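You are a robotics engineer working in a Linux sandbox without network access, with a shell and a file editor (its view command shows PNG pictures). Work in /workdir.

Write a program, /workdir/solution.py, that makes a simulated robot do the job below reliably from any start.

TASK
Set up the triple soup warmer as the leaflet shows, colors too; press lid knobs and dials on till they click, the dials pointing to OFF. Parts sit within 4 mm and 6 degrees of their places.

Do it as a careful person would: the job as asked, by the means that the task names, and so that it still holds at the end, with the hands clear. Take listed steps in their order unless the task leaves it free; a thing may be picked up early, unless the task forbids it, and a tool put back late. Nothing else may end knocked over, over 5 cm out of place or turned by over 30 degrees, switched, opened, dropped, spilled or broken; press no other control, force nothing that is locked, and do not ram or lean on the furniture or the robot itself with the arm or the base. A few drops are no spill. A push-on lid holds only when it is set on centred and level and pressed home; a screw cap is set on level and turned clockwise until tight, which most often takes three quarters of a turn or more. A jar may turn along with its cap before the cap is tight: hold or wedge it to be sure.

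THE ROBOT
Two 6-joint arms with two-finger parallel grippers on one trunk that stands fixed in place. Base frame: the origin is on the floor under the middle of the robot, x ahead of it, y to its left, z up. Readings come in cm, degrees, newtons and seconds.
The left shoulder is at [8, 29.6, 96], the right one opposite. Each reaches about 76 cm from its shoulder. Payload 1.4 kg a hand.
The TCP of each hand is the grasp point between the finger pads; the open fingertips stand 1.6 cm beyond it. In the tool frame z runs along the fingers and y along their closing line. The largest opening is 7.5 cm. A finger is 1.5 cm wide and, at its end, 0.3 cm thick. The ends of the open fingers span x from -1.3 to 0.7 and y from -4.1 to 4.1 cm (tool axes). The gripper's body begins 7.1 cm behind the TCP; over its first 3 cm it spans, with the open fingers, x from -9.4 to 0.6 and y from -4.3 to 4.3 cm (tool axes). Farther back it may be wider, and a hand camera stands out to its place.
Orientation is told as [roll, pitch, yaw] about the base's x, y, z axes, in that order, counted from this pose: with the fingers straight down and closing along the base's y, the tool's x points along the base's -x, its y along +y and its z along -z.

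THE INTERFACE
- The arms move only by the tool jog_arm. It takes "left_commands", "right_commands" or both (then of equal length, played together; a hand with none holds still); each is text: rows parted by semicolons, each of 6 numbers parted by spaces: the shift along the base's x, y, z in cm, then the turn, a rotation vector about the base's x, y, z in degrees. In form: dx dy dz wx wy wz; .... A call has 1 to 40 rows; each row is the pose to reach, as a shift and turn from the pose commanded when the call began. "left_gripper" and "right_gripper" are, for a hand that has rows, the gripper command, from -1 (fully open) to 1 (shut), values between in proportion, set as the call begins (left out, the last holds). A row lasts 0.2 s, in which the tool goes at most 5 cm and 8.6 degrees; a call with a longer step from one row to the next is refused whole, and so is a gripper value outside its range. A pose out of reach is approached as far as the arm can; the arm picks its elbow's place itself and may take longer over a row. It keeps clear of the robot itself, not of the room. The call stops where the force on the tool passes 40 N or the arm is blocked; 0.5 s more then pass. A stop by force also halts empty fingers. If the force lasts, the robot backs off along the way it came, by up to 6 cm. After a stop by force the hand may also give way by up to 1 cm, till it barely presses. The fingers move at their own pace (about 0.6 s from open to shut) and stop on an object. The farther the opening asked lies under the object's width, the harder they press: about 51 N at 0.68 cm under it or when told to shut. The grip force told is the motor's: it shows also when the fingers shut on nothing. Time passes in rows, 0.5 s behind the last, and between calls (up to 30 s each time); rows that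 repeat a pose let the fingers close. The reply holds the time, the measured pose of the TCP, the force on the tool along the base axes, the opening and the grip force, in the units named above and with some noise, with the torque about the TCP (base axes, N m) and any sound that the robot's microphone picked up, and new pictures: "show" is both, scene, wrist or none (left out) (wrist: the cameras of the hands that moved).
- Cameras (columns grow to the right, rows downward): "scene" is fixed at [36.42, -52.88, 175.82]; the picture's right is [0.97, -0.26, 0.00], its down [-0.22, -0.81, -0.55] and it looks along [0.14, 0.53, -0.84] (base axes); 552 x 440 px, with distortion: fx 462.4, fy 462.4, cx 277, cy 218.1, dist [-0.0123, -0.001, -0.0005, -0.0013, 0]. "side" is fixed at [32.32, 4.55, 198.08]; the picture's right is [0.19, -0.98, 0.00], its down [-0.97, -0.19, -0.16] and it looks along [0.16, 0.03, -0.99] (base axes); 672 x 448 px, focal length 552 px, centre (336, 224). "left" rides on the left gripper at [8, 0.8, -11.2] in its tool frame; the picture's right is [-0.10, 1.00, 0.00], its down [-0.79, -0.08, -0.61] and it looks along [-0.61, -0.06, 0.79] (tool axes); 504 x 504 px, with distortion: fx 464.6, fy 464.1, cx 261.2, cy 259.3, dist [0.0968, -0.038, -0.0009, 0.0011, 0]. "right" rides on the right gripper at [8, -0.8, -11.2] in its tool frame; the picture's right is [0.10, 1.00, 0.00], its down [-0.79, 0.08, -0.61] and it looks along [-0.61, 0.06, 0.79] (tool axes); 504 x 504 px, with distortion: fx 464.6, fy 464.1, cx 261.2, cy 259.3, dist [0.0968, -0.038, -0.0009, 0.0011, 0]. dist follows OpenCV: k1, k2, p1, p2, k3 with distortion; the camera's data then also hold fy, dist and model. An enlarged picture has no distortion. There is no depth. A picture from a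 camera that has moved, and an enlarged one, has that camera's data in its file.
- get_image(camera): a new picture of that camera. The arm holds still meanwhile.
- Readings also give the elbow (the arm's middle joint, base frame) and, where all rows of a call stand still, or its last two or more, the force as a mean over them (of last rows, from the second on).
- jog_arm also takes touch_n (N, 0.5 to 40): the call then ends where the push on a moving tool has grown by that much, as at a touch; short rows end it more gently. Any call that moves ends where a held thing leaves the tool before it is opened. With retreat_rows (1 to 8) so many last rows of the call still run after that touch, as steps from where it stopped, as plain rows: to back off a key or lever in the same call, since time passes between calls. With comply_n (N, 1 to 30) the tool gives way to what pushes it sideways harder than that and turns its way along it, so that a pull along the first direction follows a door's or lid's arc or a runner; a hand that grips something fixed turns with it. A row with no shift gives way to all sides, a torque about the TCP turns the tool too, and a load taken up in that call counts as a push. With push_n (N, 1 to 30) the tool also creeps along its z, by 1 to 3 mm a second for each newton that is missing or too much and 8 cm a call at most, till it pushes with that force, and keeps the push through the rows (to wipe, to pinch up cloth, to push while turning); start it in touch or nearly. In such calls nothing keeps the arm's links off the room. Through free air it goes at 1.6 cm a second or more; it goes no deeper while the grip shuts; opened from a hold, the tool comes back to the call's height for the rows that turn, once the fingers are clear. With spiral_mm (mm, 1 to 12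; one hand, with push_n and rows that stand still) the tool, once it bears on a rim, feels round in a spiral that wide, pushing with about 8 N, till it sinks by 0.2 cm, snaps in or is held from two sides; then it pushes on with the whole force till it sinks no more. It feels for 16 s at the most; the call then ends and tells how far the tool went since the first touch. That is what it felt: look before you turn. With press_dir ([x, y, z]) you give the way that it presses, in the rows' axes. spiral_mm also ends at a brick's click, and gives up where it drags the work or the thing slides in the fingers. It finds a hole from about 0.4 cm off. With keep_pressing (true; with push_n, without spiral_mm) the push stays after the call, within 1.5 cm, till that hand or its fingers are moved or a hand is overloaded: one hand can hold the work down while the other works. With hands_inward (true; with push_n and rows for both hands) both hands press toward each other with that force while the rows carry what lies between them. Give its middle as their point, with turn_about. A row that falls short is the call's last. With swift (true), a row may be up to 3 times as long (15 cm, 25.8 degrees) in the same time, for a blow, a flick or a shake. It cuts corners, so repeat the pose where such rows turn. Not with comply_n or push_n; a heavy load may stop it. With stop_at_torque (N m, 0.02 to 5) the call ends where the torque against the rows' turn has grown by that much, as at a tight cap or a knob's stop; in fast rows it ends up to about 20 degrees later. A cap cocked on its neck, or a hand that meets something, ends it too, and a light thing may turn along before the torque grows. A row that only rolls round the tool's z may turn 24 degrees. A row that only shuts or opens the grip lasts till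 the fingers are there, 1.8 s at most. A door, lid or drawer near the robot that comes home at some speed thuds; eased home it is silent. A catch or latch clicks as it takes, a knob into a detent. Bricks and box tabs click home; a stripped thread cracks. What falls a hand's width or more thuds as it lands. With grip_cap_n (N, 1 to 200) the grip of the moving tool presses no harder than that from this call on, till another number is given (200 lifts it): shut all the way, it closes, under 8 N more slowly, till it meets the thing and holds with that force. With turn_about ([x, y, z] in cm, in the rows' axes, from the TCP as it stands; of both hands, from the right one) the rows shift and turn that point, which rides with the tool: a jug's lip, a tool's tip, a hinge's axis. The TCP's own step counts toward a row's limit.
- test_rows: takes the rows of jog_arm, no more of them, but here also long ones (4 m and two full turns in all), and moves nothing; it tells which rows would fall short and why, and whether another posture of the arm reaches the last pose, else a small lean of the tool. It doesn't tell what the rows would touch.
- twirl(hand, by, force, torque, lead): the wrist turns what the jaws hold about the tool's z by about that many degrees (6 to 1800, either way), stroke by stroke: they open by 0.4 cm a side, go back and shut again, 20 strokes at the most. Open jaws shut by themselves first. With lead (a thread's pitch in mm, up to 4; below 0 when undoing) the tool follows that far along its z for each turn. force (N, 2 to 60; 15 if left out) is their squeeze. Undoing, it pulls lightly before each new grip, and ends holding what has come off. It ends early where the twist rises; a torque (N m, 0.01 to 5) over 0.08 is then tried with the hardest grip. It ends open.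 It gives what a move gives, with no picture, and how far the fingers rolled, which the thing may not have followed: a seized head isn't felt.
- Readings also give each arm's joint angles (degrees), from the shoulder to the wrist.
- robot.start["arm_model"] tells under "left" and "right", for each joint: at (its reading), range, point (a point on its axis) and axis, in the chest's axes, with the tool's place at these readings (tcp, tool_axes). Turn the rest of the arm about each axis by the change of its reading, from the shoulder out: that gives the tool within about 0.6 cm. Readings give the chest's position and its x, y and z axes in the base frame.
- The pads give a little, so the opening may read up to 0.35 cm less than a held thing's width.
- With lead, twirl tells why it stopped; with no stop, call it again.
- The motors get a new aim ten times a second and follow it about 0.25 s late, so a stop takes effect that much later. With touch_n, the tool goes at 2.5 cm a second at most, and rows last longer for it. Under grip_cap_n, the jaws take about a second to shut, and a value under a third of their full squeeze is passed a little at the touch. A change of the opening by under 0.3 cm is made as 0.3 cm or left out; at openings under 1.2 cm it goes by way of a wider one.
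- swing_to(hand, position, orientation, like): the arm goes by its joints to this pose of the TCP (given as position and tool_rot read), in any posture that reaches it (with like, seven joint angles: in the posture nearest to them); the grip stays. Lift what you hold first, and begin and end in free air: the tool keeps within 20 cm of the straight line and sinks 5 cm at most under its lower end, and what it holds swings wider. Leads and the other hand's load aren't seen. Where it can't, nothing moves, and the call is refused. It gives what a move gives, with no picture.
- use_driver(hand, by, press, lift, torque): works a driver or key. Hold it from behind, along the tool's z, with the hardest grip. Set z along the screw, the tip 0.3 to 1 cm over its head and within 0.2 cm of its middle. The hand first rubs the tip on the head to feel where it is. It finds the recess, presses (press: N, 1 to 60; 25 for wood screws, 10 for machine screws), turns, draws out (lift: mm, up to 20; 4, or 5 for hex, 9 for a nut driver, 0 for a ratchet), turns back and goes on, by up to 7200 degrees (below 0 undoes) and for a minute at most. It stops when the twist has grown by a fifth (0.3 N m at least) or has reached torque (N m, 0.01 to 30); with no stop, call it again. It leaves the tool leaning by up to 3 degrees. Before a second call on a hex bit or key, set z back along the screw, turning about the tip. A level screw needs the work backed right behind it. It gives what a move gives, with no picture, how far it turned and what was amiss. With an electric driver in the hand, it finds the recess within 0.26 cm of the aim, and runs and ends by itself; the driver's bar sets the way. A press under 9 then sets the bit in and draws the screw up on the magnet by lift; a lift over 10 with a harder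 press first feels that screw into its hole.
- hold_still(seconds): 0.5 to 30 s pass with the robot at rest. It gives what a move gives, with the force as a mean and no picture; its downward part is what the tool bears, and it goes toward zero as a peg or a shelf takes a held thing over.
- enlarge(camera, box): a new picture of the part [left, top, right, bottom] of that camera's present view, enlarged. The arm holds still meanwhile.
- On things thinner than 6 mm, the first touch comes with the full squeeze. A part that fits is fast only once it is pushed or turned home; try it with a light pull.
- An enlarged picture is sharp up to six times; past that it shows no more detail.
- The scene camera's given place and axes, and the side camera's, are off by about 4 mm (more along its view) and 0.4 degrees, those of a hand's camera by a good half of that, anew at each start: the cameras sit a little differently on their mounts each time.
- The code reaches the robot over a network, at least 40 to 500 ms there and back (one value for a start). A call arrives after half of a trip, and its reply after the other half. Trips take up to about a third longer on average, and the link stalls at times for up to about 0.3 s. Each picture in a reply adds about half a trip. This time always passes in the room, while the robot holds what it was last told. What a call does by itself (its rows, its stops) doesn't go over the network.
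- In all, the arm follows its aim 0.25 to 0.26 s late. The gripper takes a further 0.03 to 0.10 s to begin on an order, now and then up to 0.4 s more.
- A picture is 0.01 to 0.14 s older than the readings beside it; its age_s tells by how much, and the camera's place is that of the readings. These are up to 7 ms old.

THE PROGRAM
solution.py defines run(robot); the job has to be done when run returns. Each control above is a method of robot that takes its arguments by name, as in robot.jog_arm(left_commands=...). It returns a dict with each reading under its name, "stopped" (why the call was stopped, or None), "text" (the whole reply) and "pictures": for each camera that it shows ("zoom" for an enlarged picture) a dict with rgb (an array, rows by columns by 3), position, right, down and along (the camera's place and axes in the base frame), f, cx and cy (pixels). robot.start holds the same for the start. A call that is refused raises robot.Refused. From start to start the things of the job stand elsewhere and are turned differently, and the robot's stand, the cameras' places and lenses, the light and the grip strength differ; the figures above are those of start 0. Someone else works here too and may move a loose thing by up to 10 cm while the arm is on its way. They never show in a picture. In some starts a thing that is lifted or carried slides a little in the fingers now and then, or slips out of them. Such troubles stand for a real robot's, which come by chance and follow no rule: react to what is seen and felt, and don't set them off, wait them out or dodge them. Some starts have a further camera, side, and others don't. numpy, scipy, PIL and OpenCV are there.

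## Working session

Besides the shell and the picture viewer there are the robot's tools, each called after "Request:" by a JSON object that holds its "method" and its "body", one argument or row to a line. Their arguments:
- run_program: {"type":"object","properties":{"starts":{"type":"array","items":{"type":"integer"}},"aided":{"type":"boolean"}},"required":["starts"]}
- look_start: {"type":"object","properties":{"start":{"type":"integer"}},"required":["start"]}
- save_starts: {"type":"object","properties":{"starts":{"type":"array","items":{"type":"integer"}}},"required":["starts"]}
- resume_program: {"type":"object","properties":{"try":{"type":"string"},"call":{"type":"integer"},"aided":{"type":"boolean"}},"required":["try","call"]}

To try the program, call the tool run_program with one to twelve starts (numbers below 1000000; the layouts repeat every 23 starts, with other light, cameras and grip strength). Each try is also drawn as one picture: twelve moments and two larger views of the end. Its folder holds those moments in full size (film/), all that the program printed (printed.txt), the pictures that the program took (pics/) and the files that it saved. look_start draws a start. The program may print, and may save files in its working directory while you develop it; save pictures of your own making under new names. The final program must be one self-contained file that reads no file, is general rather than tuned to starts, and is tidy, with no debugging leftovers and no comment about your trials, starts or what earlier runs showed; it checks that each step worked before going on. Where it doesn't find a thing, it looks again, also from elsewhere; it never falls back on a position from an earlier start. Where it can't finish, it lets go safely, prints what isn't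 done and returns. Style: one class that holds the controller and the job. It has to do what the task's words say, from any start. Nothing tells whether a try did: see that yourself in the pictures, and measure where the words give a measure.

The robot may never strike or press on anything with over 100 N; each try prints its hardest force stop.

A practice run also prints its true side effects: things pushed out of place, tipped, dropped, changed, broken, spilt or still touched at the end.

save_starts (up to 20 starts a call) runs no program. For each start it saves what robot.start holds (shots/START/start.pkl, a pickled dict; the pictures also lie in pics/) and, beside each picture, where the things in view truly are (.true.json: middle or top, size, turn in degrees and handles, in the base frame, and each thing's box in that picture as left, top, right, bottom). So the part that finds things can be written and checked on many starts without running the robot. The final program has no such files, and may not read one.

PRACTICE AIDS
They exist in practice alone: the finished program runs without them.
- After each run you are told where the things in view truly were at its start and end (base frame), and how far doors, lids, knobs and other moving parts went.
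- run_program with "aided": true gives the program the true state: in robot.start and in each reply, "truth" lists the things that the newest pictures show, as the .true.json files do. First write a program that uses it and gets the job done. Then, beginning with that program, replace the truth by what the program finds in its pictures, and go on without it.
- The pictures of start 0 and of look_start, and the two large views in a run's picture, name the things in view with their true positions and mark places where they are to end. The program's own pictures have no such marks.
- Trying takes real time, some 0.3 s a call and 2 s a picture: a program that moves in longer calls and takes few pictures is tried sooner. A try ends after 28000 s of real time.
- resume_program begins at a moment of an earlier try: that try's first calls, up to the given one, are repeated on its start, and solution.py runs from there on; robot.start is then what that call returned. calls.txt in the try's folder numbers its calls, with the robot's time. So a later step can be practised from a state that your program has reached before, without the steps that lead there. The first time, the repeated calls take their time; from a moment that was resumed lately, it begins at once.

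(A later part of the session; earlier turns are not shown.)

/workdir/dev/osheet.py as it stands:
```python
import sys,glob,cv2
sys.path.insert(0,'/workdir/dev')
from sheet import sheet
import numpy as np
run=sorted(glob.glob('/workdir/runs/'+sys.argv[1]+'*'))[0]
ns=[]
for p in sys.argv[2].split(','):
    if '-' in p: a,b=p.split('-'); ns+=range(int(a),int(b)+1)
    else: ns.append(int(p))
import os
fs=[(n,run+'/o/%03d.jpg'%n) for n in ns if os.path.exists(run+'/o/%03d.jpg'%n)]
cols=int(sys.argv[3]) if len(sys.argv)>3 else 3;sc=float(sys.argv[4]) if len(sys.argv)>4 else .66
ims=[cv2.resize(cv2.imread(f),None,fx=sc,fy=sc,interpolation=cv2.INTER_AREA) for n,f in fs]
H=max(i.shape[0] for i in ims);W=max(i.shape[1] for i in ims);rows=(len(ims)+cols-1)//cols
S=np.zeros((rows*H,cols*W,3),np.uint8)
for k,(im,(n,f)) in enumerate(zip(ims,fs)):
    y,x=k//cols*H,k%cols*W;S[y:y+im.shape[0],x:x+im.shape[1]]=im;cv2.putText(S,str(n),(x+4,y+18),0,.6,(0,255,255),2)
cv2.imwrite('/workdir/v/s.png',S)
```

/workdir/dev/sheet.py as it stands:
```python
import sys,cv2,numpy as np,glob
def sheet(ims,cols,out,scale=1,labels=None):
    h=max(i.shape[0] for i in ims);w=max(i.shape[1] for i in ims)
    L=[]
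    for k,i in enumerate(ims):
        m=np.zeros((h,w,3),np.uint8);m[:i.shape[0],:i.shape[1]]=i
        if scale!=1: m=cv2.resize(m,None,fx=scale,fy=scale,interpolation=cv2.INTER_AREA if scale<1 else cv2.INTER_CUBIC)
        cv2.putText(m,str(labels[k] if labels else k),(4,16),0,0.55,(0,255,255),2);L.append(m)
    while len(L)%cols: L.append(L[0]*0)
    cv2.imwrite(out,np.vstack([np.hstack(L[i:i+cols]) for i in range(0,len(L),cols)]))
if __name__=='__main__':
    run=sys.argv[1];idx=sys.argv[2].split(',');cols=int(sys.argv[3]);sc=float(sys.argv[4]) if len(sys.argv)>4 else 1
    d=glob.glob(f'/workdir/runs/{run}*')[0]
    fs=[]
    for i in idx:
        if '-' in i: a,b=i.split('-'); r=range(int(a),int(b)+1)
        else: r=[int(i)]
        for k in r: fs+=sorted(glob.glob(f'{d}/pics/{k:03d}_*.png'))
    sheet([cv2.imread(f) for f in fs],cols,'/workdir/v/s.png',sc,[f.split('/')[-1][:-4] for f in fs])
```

```bash
cd /workdir; grep -n "" runs/037_start137/log.txt | awk -F: '{print}' | grep -n "" | sed -n '1,0p'; awk '$1>=508 && $1<=575 || !/^[0-9]/ && NR>600' runs/037_start137/log.txt | cut -c1-220 | head -110
```

```text
1:1:3 t8   see scene  
508 t1130   see left re67 co86 cr85 wa71 re-10! cr75 co79 | lid [-0.09 0.13 9.54 | 0.0 0.2 -0.2] sd[0.05 0.03 0.03] inhand [2.57 -0.03 4.52 | 19.5 -141.3 -6.9]
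510 t1132   see left re68 wa69 cr87 re29! co76 cr63 co77 | lid [-0.09 0.13 8.17 | 0.1 0.2 0.2] sd[0.04 0.02 0.03] inhand [2.57 -0.02 4.52 | 19.5 -141.3 -6.9]
511 t1135   steer 1 [ 0.04 -0.15 -0.53 -0.2  -0.09 -0.22] -> [ 0.03  0.16 -0.04  0.38 -0.04 -0.15]
511 t1135   lower from [-0.03 -0.16  1.14]
512 t1136   lower True off [-0.05  0.08  0.04  0.29  0.24  0.01] F [-0.4 -0.1 -0.2]
512 t1136 CENTRE
513 t1136   see left re68 re8! cr65 cr74 co81 wa89 co81 | lid [0.11 13.68 8.17 | 0.2 0.3 -19.0] sd[0.04 0.03 0.03] inhand [2.57 -0.02 4.53 | 19.5 -141.3 -6.9]
514 t1136   see right co74 re7! cr83 cr96 ma93 di94 wa77 co93 | lid [0.11 13.68 8.16 | 0.3 0.1 -18.9] sd[0.02 0.02 0.02] inhand [2.57 -0.02 4.53 | 19.5 -141.3 -6.8]
515 t1136   see scene re2! cr89 ma71 di93 di67 ma78 wa83 co81 | lid [0.12 13.69 8.15 | 0.2 0.1 -19.0] sd[0.02 0.02 0.02] inhand [2.57 -0.02 4.54 | 19.5 -141.4 -6.8]
516 t1141   steer 1 [-0.12 -0.19 -0.11 -0.18 -0.04  0.  ] -> [-0.03 -0.04 -0.05  0.02 -0.16 -0.08]
517 t1141   see left re74 re10! cr69 co84 cr73 wa89 co77 | lid [0.10 13.63 8.13 | -0.1 0.2 -18.7] sd[0.04 0.02 0.02] inhand [2.57 -0.02 4.54 | 19.5 -141.4 -6.8]
518 t1141   see right co75 re7! cr85 cr97 ma89 di92 wa78 co91 | lid [0.11 13.62 8.13 | 0.0 0.1 -18.7] sd[0.02 0.02 0.02] inhand [2.57 -0.02 4.54 | 19.6 -141.4 -6.8]
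519 t1141   see scene re1! cr89 ma74 di92 di68 ma80 wa80 co87 | lid [0.11 13.62 8.13 | 0.0 0.1 -18.7] sd[0.02 0.02 0.02] inhand [2.56 -0.02 4.55 | 19.6 -141.4 -6.8]
519 t1141 CENTRED [-0.11 -0.12 -0.09]
520 t1146   grip 4.4 -> 4.4
522 t1148   see left re2! re69 wa90 co87 cr88 cr66 co84 | lid [-0.01 -0.07 6.48 | -0.0 0.1 0.9] sd[0.06 0.03 0.04]
522 t1148 SEATED lid [-0.01 -0.07 0.04 | -0.0 0.1 0.9]
522 t1148 REVIEW
524 t1153   see scene co84 co87 re5! re49 co85 cr81 wa86 | warmer [64.17 17.40 74.00 | -0.1 -0.0 0.5] sd[0.18 0.2  0.06]
525 t1153   see left co80 co72 co84 re62 re65 cr92 wa79 | warmer [64.17 17.39 74.00 | -0.1 -0.0 0.5] sd[0.18 0.2  0.05]
526 t1153   see right co77 co81 co87 re63 re9! cr93 wa78 | warmer [64.18 17.38 73.98 | -0.1 -0.0 0.5] sd[0.18 0.19 0.02]
527 t1153   see scene wa87 co86 cr91 re43 ma85 di89 di93 ma88 re6! cr87 co81 | lid [9.62 3.35 4.43 | -0.0 0.4 -19.1] sd[0.04 0.04 0.04]
528 t1153   see left co79 wa86 re58 cr94 cu65 re60 di86 ma83 re3! cr92 co71 | lid [9.62 3.34 4.42 | -0.1 0.3 -19.2] sd[0.04 0.04 0.03]
529 t1153   see right co81 wa84 cr96 ma91 ma97 di100 di93 ma80 re9! cr87 co86 | lid [9.62 3.35 4.43 | -0.0 0.3 -19.1] sd[0.03 0.03 0.03]
529 t1153 SEATED dial [-0.00 -0.01 0.03 | 0.1 -0.4 1.0]
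529 t1153 SEATED cream marker [0.01 0.01 -0.01 | 0.1 0.1 0.3]
529 t1153 NOT SEATED rest [-0.04 0.07 0.02 | 0.2 0.3 1.0]
529 t1153 SEATED cream crock [0.16 0.18 0.05 | 0.1 -0.0 -19.0]
529 t1153 SEATED lid [-0.01 -0.08 0.04 | -0.0 -0.1 0.9]
530 t1153   see scene wa93 co81 co85 re61 cr91 cr76 di91 ma89 re50 cu70 cr93 co84 | lid [9.57 3.43 4.43 | 0.1 0.3 30.0] sd[0.03 0.05 0.03]
531 t1153   see left co85 wa85 re63 co69 cr93 cr93 di92 ma80 re67 cu61 cr94 co79 | lid [9.56 3.43 4.43 | 0.1 0.3 29.9] sd[0.02 0.05 0.03]
532 t1153   see right co72 co88 wa76 cr85 cr91 ma83 di88 ma88 re61 cu59 cr97 co84 | lid [9.56 3.43 4.43 | 0.2 0.3 30.0] sd[0.02 0.04 0.03]
532 t1153 SEATED dial [-0.00 -0.00 0.03 | -0.1 -0.4 0.6]
532 t1153 SEATED red marker [0.08 0.04 -0.00 | 0.1 -0.3 0.2]
532 t1153 SEATED rest [-0.01 0.05 0.02 | 0.1 0.3 0.6]
532 t1153 SEATED cup [-0.11 0.12 0.02 | 0.5 1.2 -25.5]
532 t1153 SEATED red crock [0.16 0.09 0.04 | 0.1 0.1 -40.6]
532 t1153 SEATED lid [-0.09 -0.01 0.05 | -0.1 -0.2 71.2]
533 t1153   see scene co83 re48 wa91 cr92 di95 ma89 di96 ma73 re61 cu72 cr92 co86 | lid [9.53 3.31 4.48 | 0.0 0.1 23.9] sd[0.03 0.06 0.04]
534 t1153   see left co73 wa83 cr97 ma93 di92 di91 ma88 re64 cu76 cr90 co83 | lid [9.53 3.31 4.48 | 0.0 0.0 23.9] sd[0.02 0.06 0.04]
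535 t1153   see right co81 wa77 re58 co84 cr96 cr79 di88 ma81 re78 cu55 cr92 co80 | lid [9.53 3.32 4.48 | 0.1 0.0 23.9] sd[0.02 0.05 0.03]
535 t1153 SEATED dial [-0.00 -0.00 0.04 | -0.1 -0.1 -0.1]
535 t1153 SEATED green marker [-0.03 0.02 -0.00 | -0.1 -0.0 -0.0]
535 t1153 SEATED rest [-0.08 -0.03 0.03 | -0.1 0.4 0.1]
535 t1153 SEATED cup [-0.12 0.15 0.02 | 0.6 1.2 -25.5]
535 t1153 SEATED green crock [0.11 -0.08 0.06 | 0.1 -0.0 -48.8]
535 t1153 SEATED lid [0.02 0.01 0.03 | -0.2 -0.0 72.6]
535 t1153 CHECKPOINT rest real 1778 cpu 510 01:11:43
535 t1153 SEARCH rest [71.20 31.01 78.98 | 0.1 0.3 1.5] tries 1
536 t1153   see scene co85 wa83 co82 cr84 cr87 re62 
537 t1153   see left wa87 co79 co78 re64 cr91 ma81 
538 t1153   see right co83 wa68 co74 co88 re62 cr97 
540 t1176   see left co75 wa94 co78 cr87 cr87 re62 
540 t1176 LOCATE rest [71.2  31.01 75.  ] 14 ['scene', 'left', 'right'] cpu 196
542 t1210   see scene wa87 co86 cr82 ma84 di83 
543 t1210   see left wa79 co84 co70 re66 cr94 cr94 
544 t1210   see right co83 co88 wa65 cr87 cr98 ma77 
546 t1217   see left co78 wa92 cr92 ma88 
546 t1217 LOCATE rest [68. 42. 75.] 14 ['scene', 'left', 'right'] cpu 229
548 t1250   see scene wa86 co83 co79 co85 re56 cr86 
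549 t1250   see left co75 co78 wa77 re61 co82 re66 
550 t1250   see right co83 wa67 co82 re78 co84 re58 
552 t1258   see left wa88 co79 co77 cr90 re43 co86 
552 t1258 LOCATE rest [68. 18. 75.] 14 ['scene', 'left', 'right'] cpu 219
554 t1292   see scene wa87 co87 cr87 ra45 ma87 di85 
555 t1292   see right wa75 ra41! co89 cr97 di90 ma87 
557 t1297   see left wa82 ra42! di55 co75 cr83 ma85 
557 t1297 LOCATE rest [48. 42. 75.] 14 ['scene', 'right', 'left'] cpu 170
559 t1331   see scene wa84 ra34! co80 co78 co93 cr96 
560 t1331   see left wa75 co64 co85 co81 re69 re64 
561 t1331   see right wa75 ra40! co78 co79 cr89 cr95 
563 t1338   see left wa76 co66 ra44 co78 cr87 cr82 
563 t1338 LOCATE rest [48. 18. 75.] 14 ['scene', 'left', 'right'] cpu 151
565 t1372   see scene  
566 t1372   see right wa74 co85 cr97 ma89 ra66 di91 
568 t1378   see left  
568 t1378 LOCATE rest [68. 66. 75.] 14 ['scene', 'right', 'left'] cpu 161
570 t1413   see scene co85 co86 wa88 re44 re68 cr90 
571 t1413   see left co81 wa77 re67 co83 cr90 ma83 
572 t1413   see right co83 wa84 re83 re66 co83 cr94 
574 t1422   see right wa77 re73 co79 cr88 di81 co92 
574 t1422 LOCATE rest [68. -6. 75.] 14 ['scene', 'left', 'right'] cpu 164
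      CAND -0.27 [80.10 -19.65 74.29 | 47.6 -5.3 -151.7] lean 34 [(249, 0.0), (107, 0.46), (127, 0.09)]
      CAND -0.28 [62.15 -24.45 80.60 | 0.0 127.9 -0.2] lean 128 [(193, 0.01), (219, 0.12), (134, 0.42)]
      CAND -0.02 [52.41 -38.05 78.57 | 87.8 91.4 -49.4] lean 119 [(92, 0.51), (180, 0.03)]
      CAND -0.07 [54.90 -32.52 74.94 | -4.3 -1.5 -90.5] lean 4 [(229, 0.04), (186, 0.42)]
I can't find the rest
      CAND -0.17 [66.83 24.05 84.92 | 10.5 120.0 -10.6] lean 120 [(181, 0.01), (44, 0.63), (90, 0.09)]
      CAND -0.29 [64.02 22.63 89.13 | -72.1 82.9 53.4] lean 104 [(263, -0.0), (264, 0.1), (169, 0.46)]
      CAND -0.18 [78.70 48.78 81.67 | 18.7 154.0 -4.1] lean 155 [(133, 0.24), (95, 0.15), (52, 0.16)]
      CAND -0.25 [80.41 49.67 81.99 | 13.1 155.3 -22.5] lean 152 [(58, 0.07), (56, 0.1)]
      CAND 0.21 [78.03 9.84 84.44 | 95.4 18.3 -143.8] lean 68 [(194, -0.0), (146, 0.54), (218, 0.34)]
      CAND -0.31 [51.38 21.43 86.22 | 3.1 138.3 -9.9] lean 138 [(235, 0.05), (210, 0.45), (217, 0.05)]
      CAND -0.42 [74.81 13.66 85.79 | 61.4 82.3 -90.2] lean 89 [(355, 0.0), (239, 0.14), (379, 0.32)]
      CAND -0.46 [76.81 9.88 84.83 | -97.8 -0.9 148.6] lean 67 [(395, 0.01), (186, 0.01), (344, 0.37)]
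      CAND -0.27 [54.97 30.02 86.94 | -0.2 170.5 -2.9] lean 170 [(120, 0.39), (245, 0.11), (99, 0.01)]
      CAND -0.27 [49.07 35.26 77.96 | -91.0 80.4 63.0] lean 111 [(225, 0.12), (166, 0.42), (217, 0.03)]
      CAND -0.05 [44.28 35.08 76.67 | 50.2 53.6 -73.7] lean 68 [(281, 0.24), (176, 0.15), (164, 0.32)]
      CAND -0.24 [40.71 21.19 82.68 | 2.0 -176.8 -0.4] lean 177 [(165, 0.27), (210, 0.23), (251, 0.1)]
      CAND -0.12 [78.64 52.01 81.67 | 0.0 155.0 0.0] lean 155 [(141, 0.2), (29, 0.17), (204, 0.24)]
      CAND -0.37 [72.13 79.70 74.00 | 0.0 0.0 138.5] lean 0 [(105, 0.0), (81, 0.07), (88, 0.24)]
      CAND -0.09 [74.72 -16.50 81.48 | -33.6 145.7 10.4] lean 149 [(198, 0.01), (36, 0.89), (145, 0.09)]
      CAND -0.17 [75.12 -17.94 81.76 | -27.9 144.0 -7.2] lean 146 [(218, 0.0), (24, 0.92), (130, 0.07)]
      CAND 0.12 [54.98 74.08 81.92 | 108.3 122.2 -16.9] lean 160 [(112, 0.64), (200, 0.02)]
      CAND 0.12 [57.48 74.36 81.90 | 107.8 122.1 -15.9] lean 160 [(112, 0.63), (201, 0.03)]
      CAND 0.11 [50.94 -8.53 82.54 | -112.3 114.2 15.5] lean 158 [(224, 0.08), (143, 0.56)]
      CAND 0.06 [48.41 -8.55 82.60 | -112.5 115.0 17.3] lean 158 [(258, 0.11), (145, 0.49)]
      CAND 0.02 [76.09 -20.58 81.48 | -33.8 145.7 10.1] lean 149 [(219, 0.01), (60, 0.93), (134, 0.06)]
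      CAND -0.31 [62.06 -20.00 80.53 | -0.8 128.7 1.7] lean 129 [(198, 0.04), (233, 0.07), (142, 0.46)]
      CAND -0.03 [52.02 -38.04 78.54 | 88.2 91.2 -49.8] lean 119 [(87, 0.51), (182, 0.05)]
```

```bash
cd /workdir; grep -n "rest" runs/037_start137/log.txt | cut -c1-200 | head -70; for d in runs/037*; do echo $d; grep -B3 "off its place" $d/log.txt | cut -c1-200; done
```

```text
132:145 t311 CHECKPOINT rest real 431 cpu 90 00:33:18
133:145 t311 PICK rest [44.82 35.98 74.80 | 0.0 0.2 1.5] left cost 1.5 tilt 52 az 1->0 drop 0.1 to [71.25 30.64 85.98] final lean 0->0
134:147 t321   see left wa71 re53 cr70 ma63 di47 ma11! re47 | rest [-0.01 17.49 0.80 | 0.0 0.2 -0.1] sd[0.03 0.03 0.02]
136:149 t325   see left wa53 re56 cr66 ra69 ma69 di54 re50 | rest [-0.03 17.48 0.79 | -0.0 0.1 -0.1] sd[0.03 0.03 0.01]
139:152 t329   see left wa84 re42 cr74 ma80 di46 re48 | rest [5.20 -0.01 4.59 | 0.6 -128.2 -1.1] sd[0.11 0.05 0.06] inhand [5.20 -0.01 4.59 | 0.6 -128.2 -1.1]
140:154 t337   see left re56 | rest [7.11 13.67 9.24 | -0.2 -0.2 -0.1] sd[0.17 0.15 0.16] inhand [5.18 -0.03 4.60 | 0.5 -128.4 -1.3]
141:155 t337   see right ma97 wa96 re64 | rest [7.00 13.75 9.10 | 0.0 -0.1 0.2] sd[0.09 0.12 0.05] inhand [5.19 -0.02 4.59 | 0.4 -128.4 -1.1]
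142:156 t337   see scene wa95 re55 | rest [6.99 13.73 9.12 | 0.0 -0.1 0.3] sd[0.03 0.04 0.03] inhand [5.19 -0.02 4.59 | 0.3 -128.4 -1.1]
143:158 t340   see left re54 | rest [7.13 13.60 7.90 | -0.0 0.1 -0.0] sd[0.07 0.06 0.05] inhand [5.18 -0.03 4.60 | 0.3 -128.5 -1.2]
144:159 t340   see right ma98 wa98 re69 | rest [7.10 13.62 7.89 | 0.1 0.2 -0.0] sd[0.04 0.05 0.03] inhand [5.19 -0.03 4.60 | 0.3 -128.4 -1.2]
151:165 t349   see left re52 | rest [7.31 13.48 5.09 | 0.5 1.2 2.7] sd[0.12 0.11 0.1 ]
152:166 t349   see scene wa91 re44 | rest [7.14 13.53 5.03 | 0.5 1.1 2.3] sd[0.04 0.08 0.07]
153:166 t349 SEATED rest [-0.03 0.03 0.03 | 0.5 1.1 2.3]
154:166 t349 CHECKPOINT rest real 488 cpu 104 00:34:50
155:166 t349 PICK rest [45.21 22.01 74.83 | -0.1 0.2 1.5] left cost 2.3 tilt 56 az 1->0 drop 0.1 to [71.34 17.15 85.92] final lean 0->0
156:168 t360   see left wa83 re36! re47 ma69 di78 di66 re22! | rest [-0.02 3.51 0.82 | -0.1 0.2 -0.1] sd[0.02 0.02 0.01]
157:169 t360   see right ra37! re67 wa55 di94 ma91 ma84 re58 | rest [-0.03 3.51 0.82 | -0.1 0.2 -0.0] sd[0.02 0.02 0.01]
159:171 t365   see left re38! wa44 ra54 re45 ma82 di87 re20! | rest [-0.03 3.51 0.82 | -0.1 0.2 -0.0] sd[0.02 0.02 0.01]
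160:172 t365   see right ra19! wa80 re69 di97 ma91 ma86 re66 | rest [-0.03 3.51 0.82 | -0.1 0.2 -0.0] sd[0.02 0.02 0.01]
163:176 t372   see left wa78 re51 re56 di64 di63 ma69 re40 | rest [5.31 0.17 4.10 | 1.6 -124.3 0.7] sd[0.11 0.05 0.05] inhand [5.31 0.17 4.10 | 1.6 -124.3 0.7]
164:178 t380   see left re55 | rest [7.04 -0.15 9.34 | 0.4 -0.2 -0.3] sd[0.17 0.15 0.15] inhand [5.30 0.19 4.12 | 1.9 -124.6 0.9]
165:179 t380   see right re45 ma97 wa94 re68 | rest [6.99 -0.15 9.27 | 0.7 0.5 0.5] sd[0.1  0.11 0.05] inhand [5.32 0.20 4.09 | 1.3 -124.2 1.4]
166:180 t380   see scene re57 li79 wa89 re54 | rest [6.91 -0.25 9.30 | 0.7 0.5 0.5] sd[0.03 0.04 0.02] inhand [5.32 0.20 4.08 | 1.3 -124.2 1.4]
167:182 t384   see left wa48 re52 | rest [7.02 -0.00 7.69 | 0.0 0.4 -0.2] sd[0.07 0.06 0.05] inhand [5.30 0.21 4.10 | 1.4 -124.4 1.4]
168:183 t384   see right re52 ma98 wa94 re66 | rest [7.00 0.01 7.68 | 0.1 0.5 -0.1] sd[0.05 0.05 0.03] inhand [5.32 0.21 4.09 | 1.3 -124.2 1.5]
175:192 t398   see left re44 | rest [7.31 0.07 5.11 | 0.3 1.3 3.5] sd[0.12 0.11 0.1 ]
176:193 t398   see right re50 ma91 wa93 re54 | rest [7.04 -0.07 5.06 | 0.2 0.3 0.7] sd[0.14 0.15 0.06]
177:194 t398   see scene re48 wa92 re56 | rest [7.16 0.06 5.02 | 0.2 0.4 0.9] sd[0.03 0.04 0.02]
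178:194 t398 SEATED rest [-0.01 0.06 0.02 | 0.2 0.4 0.9]
179:194 t398 CHECKPOINT rest real 561 cpu 121 00:36:37
180:194 t398 PICK rest [45.02 29.01 74.81 | 0.1 0.1 1.7] left cost 4.1 tilt 60 az -17->-18 drop 0.1 to [70.86  3.95 85.85] final lean 0->0
181:196 t409   see left wa68 re81 re63 ma62 ma21! di55 re56 | rest [-0.02 10.52 0.80 | 0.1 0.1 0.2] sd[0.02 0.02 0.01]
183:198 t413   see left wa62 ra52 re36! ma82 ma40! di54 re41 | rest [-0.02 10.53 0.80 | 0.1 0.0 0.2] sd[0.02 0.02 0.01]
186:202 t419   see left wa70 re52 re52 ma95 ma44! di71 re53 | rest [5.38 -0.12 4.27 | -19.6 -119.6 9.2] sd[0.11 0.06 0.05] inhand [5.38 -0.12 4.27 | -19.6 -119.6 9.2]
187:204 t430   see left re44 | rest [6.99 -13.20 8.86 | 0.2 0.4 0.1] sd[0.17 0.15 0.15] inhand [5.37 -0.13 4.28 | -19.6 -119.8 8.9]
188:205 t430   see right re58 wa92 re84 | rest [6.84 -13.06 8.78 | 0.4 1.0 -0.0] sd[0.11 0.09 0.05] inhand [5.39 -0.13 4.25 | -19.4 -119.5 9.0]
189:206 t430   see scene re55 li74 li74 wa83 re69 | rest [6.86 -13.04 8.77 | 0.3 1.2 0.0] sd[0.03 0.03 0.02] inhand [5.39 -0.14 4.24 | -19.5 -119.4 8.9]
190:208 t434   see left wa95 re44 | rest [7.03 -13.23 7.61 | 0.5 0.5 0.4] sd[0.07 0.05 0.04] inhand [5.38 -0.14 4.25 | -19.5 -119.5 8.9]
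191:209 t434   see right re59 di100 wa95 re79 | rest [7.04 -13.24 7.60 | 0.5 0.7 0.3] sd[0.04 0.03 0.03] inhand [5.39 -0.14 4.25 | -19.4 -119.4 8.9]
198:215 t444   see left re55 | rest [7.19 -13.47 5.18 | -0.5 0.1 -0.0] sd[0.12 0.11 0.09]
199:216 t444   see right re57 di81 wa95 re69 | rest [7.16 -13.52 5.02 | -0.4 0.3 -0.2] sd[0.08 0.07 0.04]
200:216 t444 SEATED rest [-0.01 -0.02 0.02 | -0.4 0.3 -0.2]
447:473 t1061 SEATED rest [-0.04 0.07 0.02 | 0.2 0.3 1.0]
454:476 t1061 SEATED rest [0.00 0.05 0.02 | 0.2 0.3 0.4]
463:479 t1061 SEATED rest [-0.07 -0.03 0.02 | -0.1 0.3 0.1]
520:529 t1153 NOT SEATED rest [-0.04 0.07 0.02 | 0.2 0.3 1.0]
521:the rest is off its place
529:532 t1153 SEATED rest [-0.01 0.05 0.02 | 0.1 0.3 0.6]
538:535 t1153 SEATED rest [-0.08 -0.03 0.03 | -0.1 0.4 0.1]
542:535 t1153 CHECKPOINT rest real 1778 cpu 510 01:11:43
543:535 t1153 SEARCH rest [71.20 31.01 78.98 | 0.1 0.3 1.5] tries 1
548:540 t1176 LOCATE rest [71.2  31.01 75.  ] 14 ['scene', 'left', 'right'] cpu 196
555:546 t1217 LOCATE rest [68. 42. 75.] 14 ['scene', 'left', 'right'] cpu 229
562:552 t1258 LOCATE rest [68. 18. 75.] 14 ['scene', 'left', 'right'] cpu 219
568:557 t1297 LOCATE rest [48. 42. 75.] 14 ['scene', 'right', 'left'] cpu 170
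575:563 t1338 LOCATE rest [48. 18. 75.] 14 ['scene', 'left', 'right'] cpu 151
581:568 t1378 LOCATE rest [68. 66. 75.] 14 ['scene', 'right', 'left'] cpu 161
588:574 t1422 LOCATE rest [68. -6. 75.] 14 ['scene', 'left', 'right'] cpu 164
593:578 t1460 LOCATE rest [48. 66. 75.] 14 ['scene', 'left'] cpu 122
598:582 t1499 LOCATE rest [48. -6. 75.] 14 ['scene', 'right'] cpu 116
604:587 t1538 LOCATE rest [ 68. -30.  75.] 14 ['scene', 'left', 'right'] cpu 140
609:591 t1576 LOCATE rest [ 48. -30.  75.] 14 ['scene', 'right'] cpu 77
612:I can't find the rest
614:591 t1576 NOT SEATED rest [-0.03 0.05 0.01 | 0.2 0.3 1.0]
631:601 t1611 SEATED rest [-0.02 0.06 0.02 | 0.2 0.4 0.4]
640:604 t1611 SEATED rest [-0.09 -0.02 0.03 | -0.0 0.4 0.0]
644:604 t1611 CHECKPOINT rest real 2234 cpu 2308 01:50:39
645:604 t1611 SEARCH rest [71.20 31.01 78.98 | 0.1 0.3 1.5] tries 5
650:609 t1633 LOCATE rest [71.2  31.01 75.  ] 14 ['scene', 'left', 'right'] cpu 147
657:615 t1672 LOCATE rest [68. 42. 75.] 14 ['scene', 'left', 'right'] cpu 117
runs/037_start130
runs/037_start131
651 t1686 SEATED cup [-0.15 0.05 0.02 | -0.0 1.2 -42.9]
651 t1686 SEATED green crock [0.10 -0.23 0.06 | 0.0 -0.1 -40.1]
651 t1686 SEATED lid [0.13 -0.04 0.04 | -0.0 -0.1 65.5]
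the lid is off its place
runs/037_start133
runs/037_start137
529 t1153 SEATED dial [-0.00 -0.01 0.03 | 0.1 -0.4 1.0]
529 t1153 SEATED cream marker [0.01 0.01 -0.01 | 0.1 0.1 0.3]
529 t1153 NOT SEATED rest [-0.04 0.07 0.02 | 0.2 0.3 1.0]
the rest is off its place
runs/037_start139
runs/037_start140
546 t1280 SEATED cup [-0.02 -0.03 0.02 | -0.1 0.6 -33.8]
546 t1280 SEATED red crock [0.23 -0.11 0.06 | -0.0 -0.4 -41.2]
546 t1280 SEATED lid [0.15 0.02 0.03 | 0.2 0.3 72.1]
the lid is off its place
runs/037_start142
runs/037_start144
586 t1210 SEATED cup [-0.21 0.08 0.03 | 0.2 1.0 -23.1]
586 t1210 SEATED red crock [0.22 -0.01 0.05 | -0.0 0.0 -47.3]
586 t1210 SEATED lid [0.15 0.15 0.04 | 0.1 -0.2 86.1]
the lid is off its place
runs/037_start145
runs/037_start147
runs/037_start150
runs/037_start152
```

```bash
cd /workdir; sed -n '425,505p' runs/037_start137/log.txt | cut -c1-200; python3 dev/osheet.py 037_start137 480-508 4 0.5
```

```text
460 t994   see left wa81 cr72 co79 re31! cr92 ma82 
460 t994 LOCATE lid [64.51 30.8  75.  ] 14 ['scene', 'left', 'right'] cpu 125
      CAND 1.14 [65.81 30.94 82.53 | 12.8 -4.6 -144.8] lean 10 [(267, 0.45), (205, 0.6), (188, 0.47)]
      CAND 0.49 [65.56 30.65 84.11 | 0.2 168.3 -2.4] lean 168 [(100, 0.41), (75, 0.46), (41, 0.48)]
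462 t1027   see scene cr61 co85 wa87 re54 cr92 re47 
463 t1027   see left cr62 wa81 re39! re66 co79 ma95 
464 t1027   see right co73 cr64 wa80 re47 cr97 ma90 
466 t1034   see left co77 wa88 cr67 re27! cr90 re57 
466 t1034 LOCATE lid [65.56 30.95 83.66] 3 ['scene', 'left', 'right'] cpu 23
      CAND 1.37 [65.47 30.98 82.53 | 1.1 -10.2 -17.0] lean 10 [(383, 0.59), (214, 0.4), (349, 0.51)]
      CAND -0.51 [65.18 32.30 86.20 | 23.5 133.3 -9.7] lean 135 [(227, 0.19), (146, 0.17), (263, 0.03)]
466 t1034 FOUND lid [65.47 30.98 82.53 | 1.1 -10.2 -17.0] lean 10 pointer False tints []
466 t1034 NOT SEATED lid [1.24 0.31 0.47 | 2.7 -9.9 1.5]
466 t1034 REVIEW
468 t1061   see scene co81 co87 re53 co84 cr93 re61 wa86 | warmer [64.18 17.41 74.01 | -0.1 -0.0 0.5] sd[0.18 0.2  0.07]
469 t1061   see left co79 co83 re57 re62 co89 cr95 wa80 | warmer [64.18 17.38 73.99 | -0.1 -0.0 0.5] sd[0.18 0.19 0.03]
470 t1061   see right co82 co81 co77 re66 cr80 re54 wa78 | warmer [64.19 17.39 73.99 | -0.1 -0.1 0.5] sd[0.18 0.19 0.02]
471 t1061   see scene wa87 co82 co85 cr90 re45 ma83 di93 ma88 re62 cr92 | cream crock [9.61 3.39 -2.05 | -0.1 0.4 -20.0] sd[0.04 0.05 0.03]
472 t1061   see left co86 co81 wa84 re62 cr96 cu63 di80 ma83 re81 cr92 | cream crock [9.61 3.39 -2.06 | -0.1 0.4 -20.0] sd[0.04 0.04 0.03]
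473 t1061   see right co79 co82 wa75 cr95 ma88 ma97 di92 ma78 re55 cr84 | cream crock [9.61 3.40 -2.06 | -0.1 0.4 -20.0] sd[0.04 0.04 0.03]
473 t1061 SEATED dial [-0.00 -0.01 0.03 | 0.1 -0.4 1.0]
473 t1061 SEATED cream marker [0.01 0.01 -0.01 | 0.1 0.1 0.3]
473 t1061 SEATED rest [-0.04 0.07 0.02 | 0.2 0.3 1.0]
473 t1061 SEATED cream crock [0.16 0.16 0.05 | 0.0 0.0 -19.0]
474 t1061   see scene wa91 co85 co85 re67 re62 cr90 di91 ma87 re48 cu71 cr93 co83 | lid [9.56 3.44 4.43 | 0.2 0.4 29.9] sd[0.03 0.06 0.03]
475 t1061   see left co87 wa85 re72 co88 cr97 cr94 di90 ma83 re62 cu66 cr96 co80 | lid [9.56 3.44 4.43 | 0.2 0.4 29.9] sd[0.02 0.05 0.03]
476 t1061   see right co71 wa65 co79 cr80 re58 cr94 di87 ma92 re66 cu62 cr97 co80 | lid [9.56 3.44 4.43 | 0.2 0.4 29.9] sd[0.02 0.04 0.03]
476 t1061 SEATED dial [0.00 -0.00 0.03 | -0.1 -0.5 0.5]
476 t1061 SEATED red marker [0.08 0.04 -0.00 | 0.1 -0.3 0.2]
476 t1061 SEATED rest [0.00 0.05 0.02 | 0.2 0.3 0.4]
476 t1061 SEATED cup [-0.09 0.10 0.02 | 0.4 1.1 -25.4]
476 t1061 SEATED red crock [0.17 0.09 0.04 | 0.0 0.1 -40.6]
476 t1061 SEATED lid [-0.10 -0.01 0.05 | -0.1 -0.1 71.0]
477 t1061   see scene co82 re48 wa91 cr92 di91 ma91 di96 ma69 re61 cu72 cr92 co86 | lid [9.53 3.31 4.48 | 0.0 0.0 23.9] sd[0.03 0.06 0.04]
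478 t1061   see left co73 wa83 cr97 ma92 di92 di87 ma82 re63 cu72 cr90 co83 | lid [9.53 3.31 4.48 | -0.0 0.0 23.9] sd[0.02 0.06 0.04]
479 t1061   see right co81 wa78 re64 co80 re58 cr97 di88 ma86 re80 cu63 cr90 co80 | lid [9.53 3.31 4.48 | 0.1 0.0 23.9] sd[0.02 0.05 0.04]
479 t1061 SEATED dial [-0.00 -0.00 0.03 | -0.1 -0.1 -0.1]
479 t1061 SEATED green marker [-0.03 0.02 -0.00 | -0.1 -0.0 -0.1]
479 t1061 SEATED rest [-0.07 -0.03 0.02 | -0.1 0.3 0.1]
479 t1061 SEATED cup [-0.11 0.13 0.02 | 0.4 1.1 -25.4]
479 t1061 SEATED green crock [0.13 -0.10 0.06 | 0.1 -0.1 -48.9]
479 t1061 SEATED lid [0.01 0.01 0.03 | -0.1 0.1 72.6]
479 t1061 CHECKPOINT cover real 1550 cpu 467 01:06:49
479 t1061 PICK lid [65.47 30.98 82.54 | 1.2 -10.2 -16.9] left cost 0.2 tilt 40 az -1->23 drop 0.1 to [49.8  47.89 80.05] RELAY lean 10->0
481 t1085   see left re53 re74 wa80 cr85 co75 cr84 co87 | lid [65.47 30.98 82.54 | 1.2 -10.2 -17.0] sd[0.18 0.19 0.03]
482 t1088   steer 1 [ 0.23 -0.27  0.42  0.35 -0.64 -0.29] -> [-0.13  0.07 -0.13  0.8   0.34  0.08]
484 t1089   see left re54 re76 cr71 wa88 cr72 co80 co83 | lid [65.47 30.98 82.54 | 1.2 -10.2 -17.0] sd[0.18 0.19 0.03]
484 t1089   steer 0 [ 0.11 -0.02 -0.03  0.07 -0.61 -0.26] -> [ 0.11 -0.02 -0.03  0.07 -0.61 -0.26]
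485 t1091   grip 0 -> 2.69
487 t1093   see left re73 cr83 wa82 cr64 co76 co83 | lid [2.04 -0.02 4.86 | 20.9 -149.7 -5.6] sd[0.07 0.04 0.06] inhand [2.04 -0.02 4.86 | 20.9 -149.7 -5.6]
489 t1102   see left wa86 co84 | lid [-6.83 -8.01 3.07 | 0.4 0.2 -0.2] sd[0.22 0.19 0.09] inhand [2.06 -0.02 4.87 | 20.8 -149.4 -5.6]
490 t1102   see scene wa93 ra1! co83 | lid [-6.81 -8.01 3.06 | 0.3 0.2 -0.2] sd[0.18 0.18 0.07] inhand [2.06 -0.02 4.87 | 20.8 -149.4 -5.7]
491 t1102   see right wa49 ra72 ma72 co85 | lid [-6.80 -8.03 3.04 | 0.4 0.3 -0.2] sd[0.18 0.17 0.03] inhand [2.06 -0.02 4.87 | 20.8 -149.3 -5.6]
493 t1105   see left wa85 co80 | lid [-6.86 -8.23 1.38 | -0.0 -0.0 -0.1] sd[0.19 0.18 0.05] inhand [2.06 -0.02 4.88 | 20.8 -149.4 -5.6]
493 t1105   steer 0 [ 0.05  0.09 -0.13  0.04  0.01  0.06] -> [ 0.05  0.09 -0.13  0.04  0.01  0.06]
493 t1105   lower from [-0.05 -0.09  0.53]
494 t1107   lower True off [-0.05 -0.08 -0.01  0.02  0.15 -0.28] F [-0.3  0.3  0.4]
495 t1108   grip 4.4 -> 4.4
497 t1110   see left wa90 co88 | lid [-6.82 -8.16 0.77 | 0.0 -0.0 -0.2] sd[0.16 0.15 0.07]
498 t1110   see scene wa93 co78 | lid [-6.83 -8.15 0.77 | -0.1 -0.0 -0.2] sd[0.14 0.14 0.06]
499 t1110   see right ra71 wa86 ma98 co85 | lid [-6.83 -8.17 0.73 | -0.0 -0.0 -0.3] sd[0.14 0.14 0.03]
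499 t1110 CHECKPOINT cover real 1635 cpu 479 01:08:33
499 t1110 PICK lid [50.24 48.05 74.76 | 0.0 -0.0 6.4] left cost 0.5 tilt 38 az 22->-3 drop 0.1 to [63.64 31.08 87.25] final lean 0->0
501 t1116   see left wa85 co86 | lid [-6.83 -8.16 0.76 | 0.0 -0.0 -0.3] sd[0.14 0.14 0.02]
501 t1116   steer 0 [ 0.03  0.12  0.09  0.3   0.02 -0.1 ] -> [ 0.03  0.12  0.09  0.3   0.02 -0.1 ]
503 t1118   see left wa80 co80 | lid [-6.83 -8.16 0.76 | 0.0 -0.0 -0.3] sd[0.14 0.14 0.02]
503 t1118   steer 0 [ 0.11  0.02 -0.02 -0.02 -0.26  0.08] -> [ 0.11  0.02 -0.02 -0.02 -0.26  0.08]
504 t1120   grip 0 -> 2.69
506 t1121   see left wa77 co83 | lid [2.57 -0.03 4.52 | 19.5 -141.4 -6.9] sd[0.07 0.04 0.05] inhand [2.57 -0.03 4.52 | 19.5 -141.4 -6.9]
508 t1130   see left re67 co86 cr85 wa71 re-10! cr75 co79 | lid [-0.09 0.13 9.54 | 0.0 0.2 -0.2] sd[0.05 0.03 0.03] inhand [2.57 -0.03 4.52 | 19.5 -141.3 -6.9]
510 t1132   see left re68 wa69 cr87 re29! co76 cr63 co77 | lid [-0.09 0.13 8.17 | 0.1 0.2 0.2] sd[0.04 0.02 0.03] inhand [2.57 -0.02 4.52 | 19.5 -141.3 -6.9]
511 t1135   steer 1 [ 0.04 -0.15 -0.53 -0.2  -0.09 -0.22] -> [ 0.03  0.16 -0.04  0.38 -0.04 -0.15]
511 t1135   lower from [-0.03 -0.16  1.14]
512 t1136   lower True off [-0.05  0.08  0.04  0.29  0.24  0.01] F [-0.4 -0.1 -0.2]
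512 t1136 CENTRE
513 t1136   see left re68 re8! cr65 cr74 co81 wa89 co81 | lid [0.11 13.68 8.17 | 0.2 0.3 -19.0] sd[0.04 0.03 0.03] inhand [2.57 -0.02 4.53 | 19.5 -141.3 -6.9]
514 t1136   see right co74 re7! cr83 cr96 ma93 di94 wa77 co93 | lid [0.11 13.68 8.16 | 0.3 0.1 -18.9] sd[0.02 0.02 0.02] inhand [2.57 -0.02 4.53 | 19.5 -141.3 -6.8]
515 t1136   see scene re2! cr89 ma71 di93 di67 ma78 wa83 co81 | lid [0.12 13.69 8.15 | 0.2 0.1 -19.0] sd[0.02 0.02 0.02] inhand [2.57 -0.02 4.54 | 19.5 -141.4 -6.8]
516 t1141   steer 1 [-0.12 -0.19 -0.11 -0.18 -0.04  0.  ] -> [-0.03 -0.04 -0.05  0.02 -0.16 -0.08]
517 t1141   see left re74 re10! cr69 co84 cr73 wa89 co77 | lid [0.10 13.63 8.13 | -0.1 0.2 -18.7] sd[0.04 0.02 0.02] inhand [2.57 -0.02 4.54 | 19.5 -141.4 -6.8]
518 t1141   see right co75 re7! cr85 cr97 ma89 di92 wa78 co91 | lid [0.11 13.62 8.13 | 0.0 0.1 -18.7] sd[0.02 0.02 0.02] inhand [2.57 -0.02 4.54 | 19.6 -141.4 -6.8]
```

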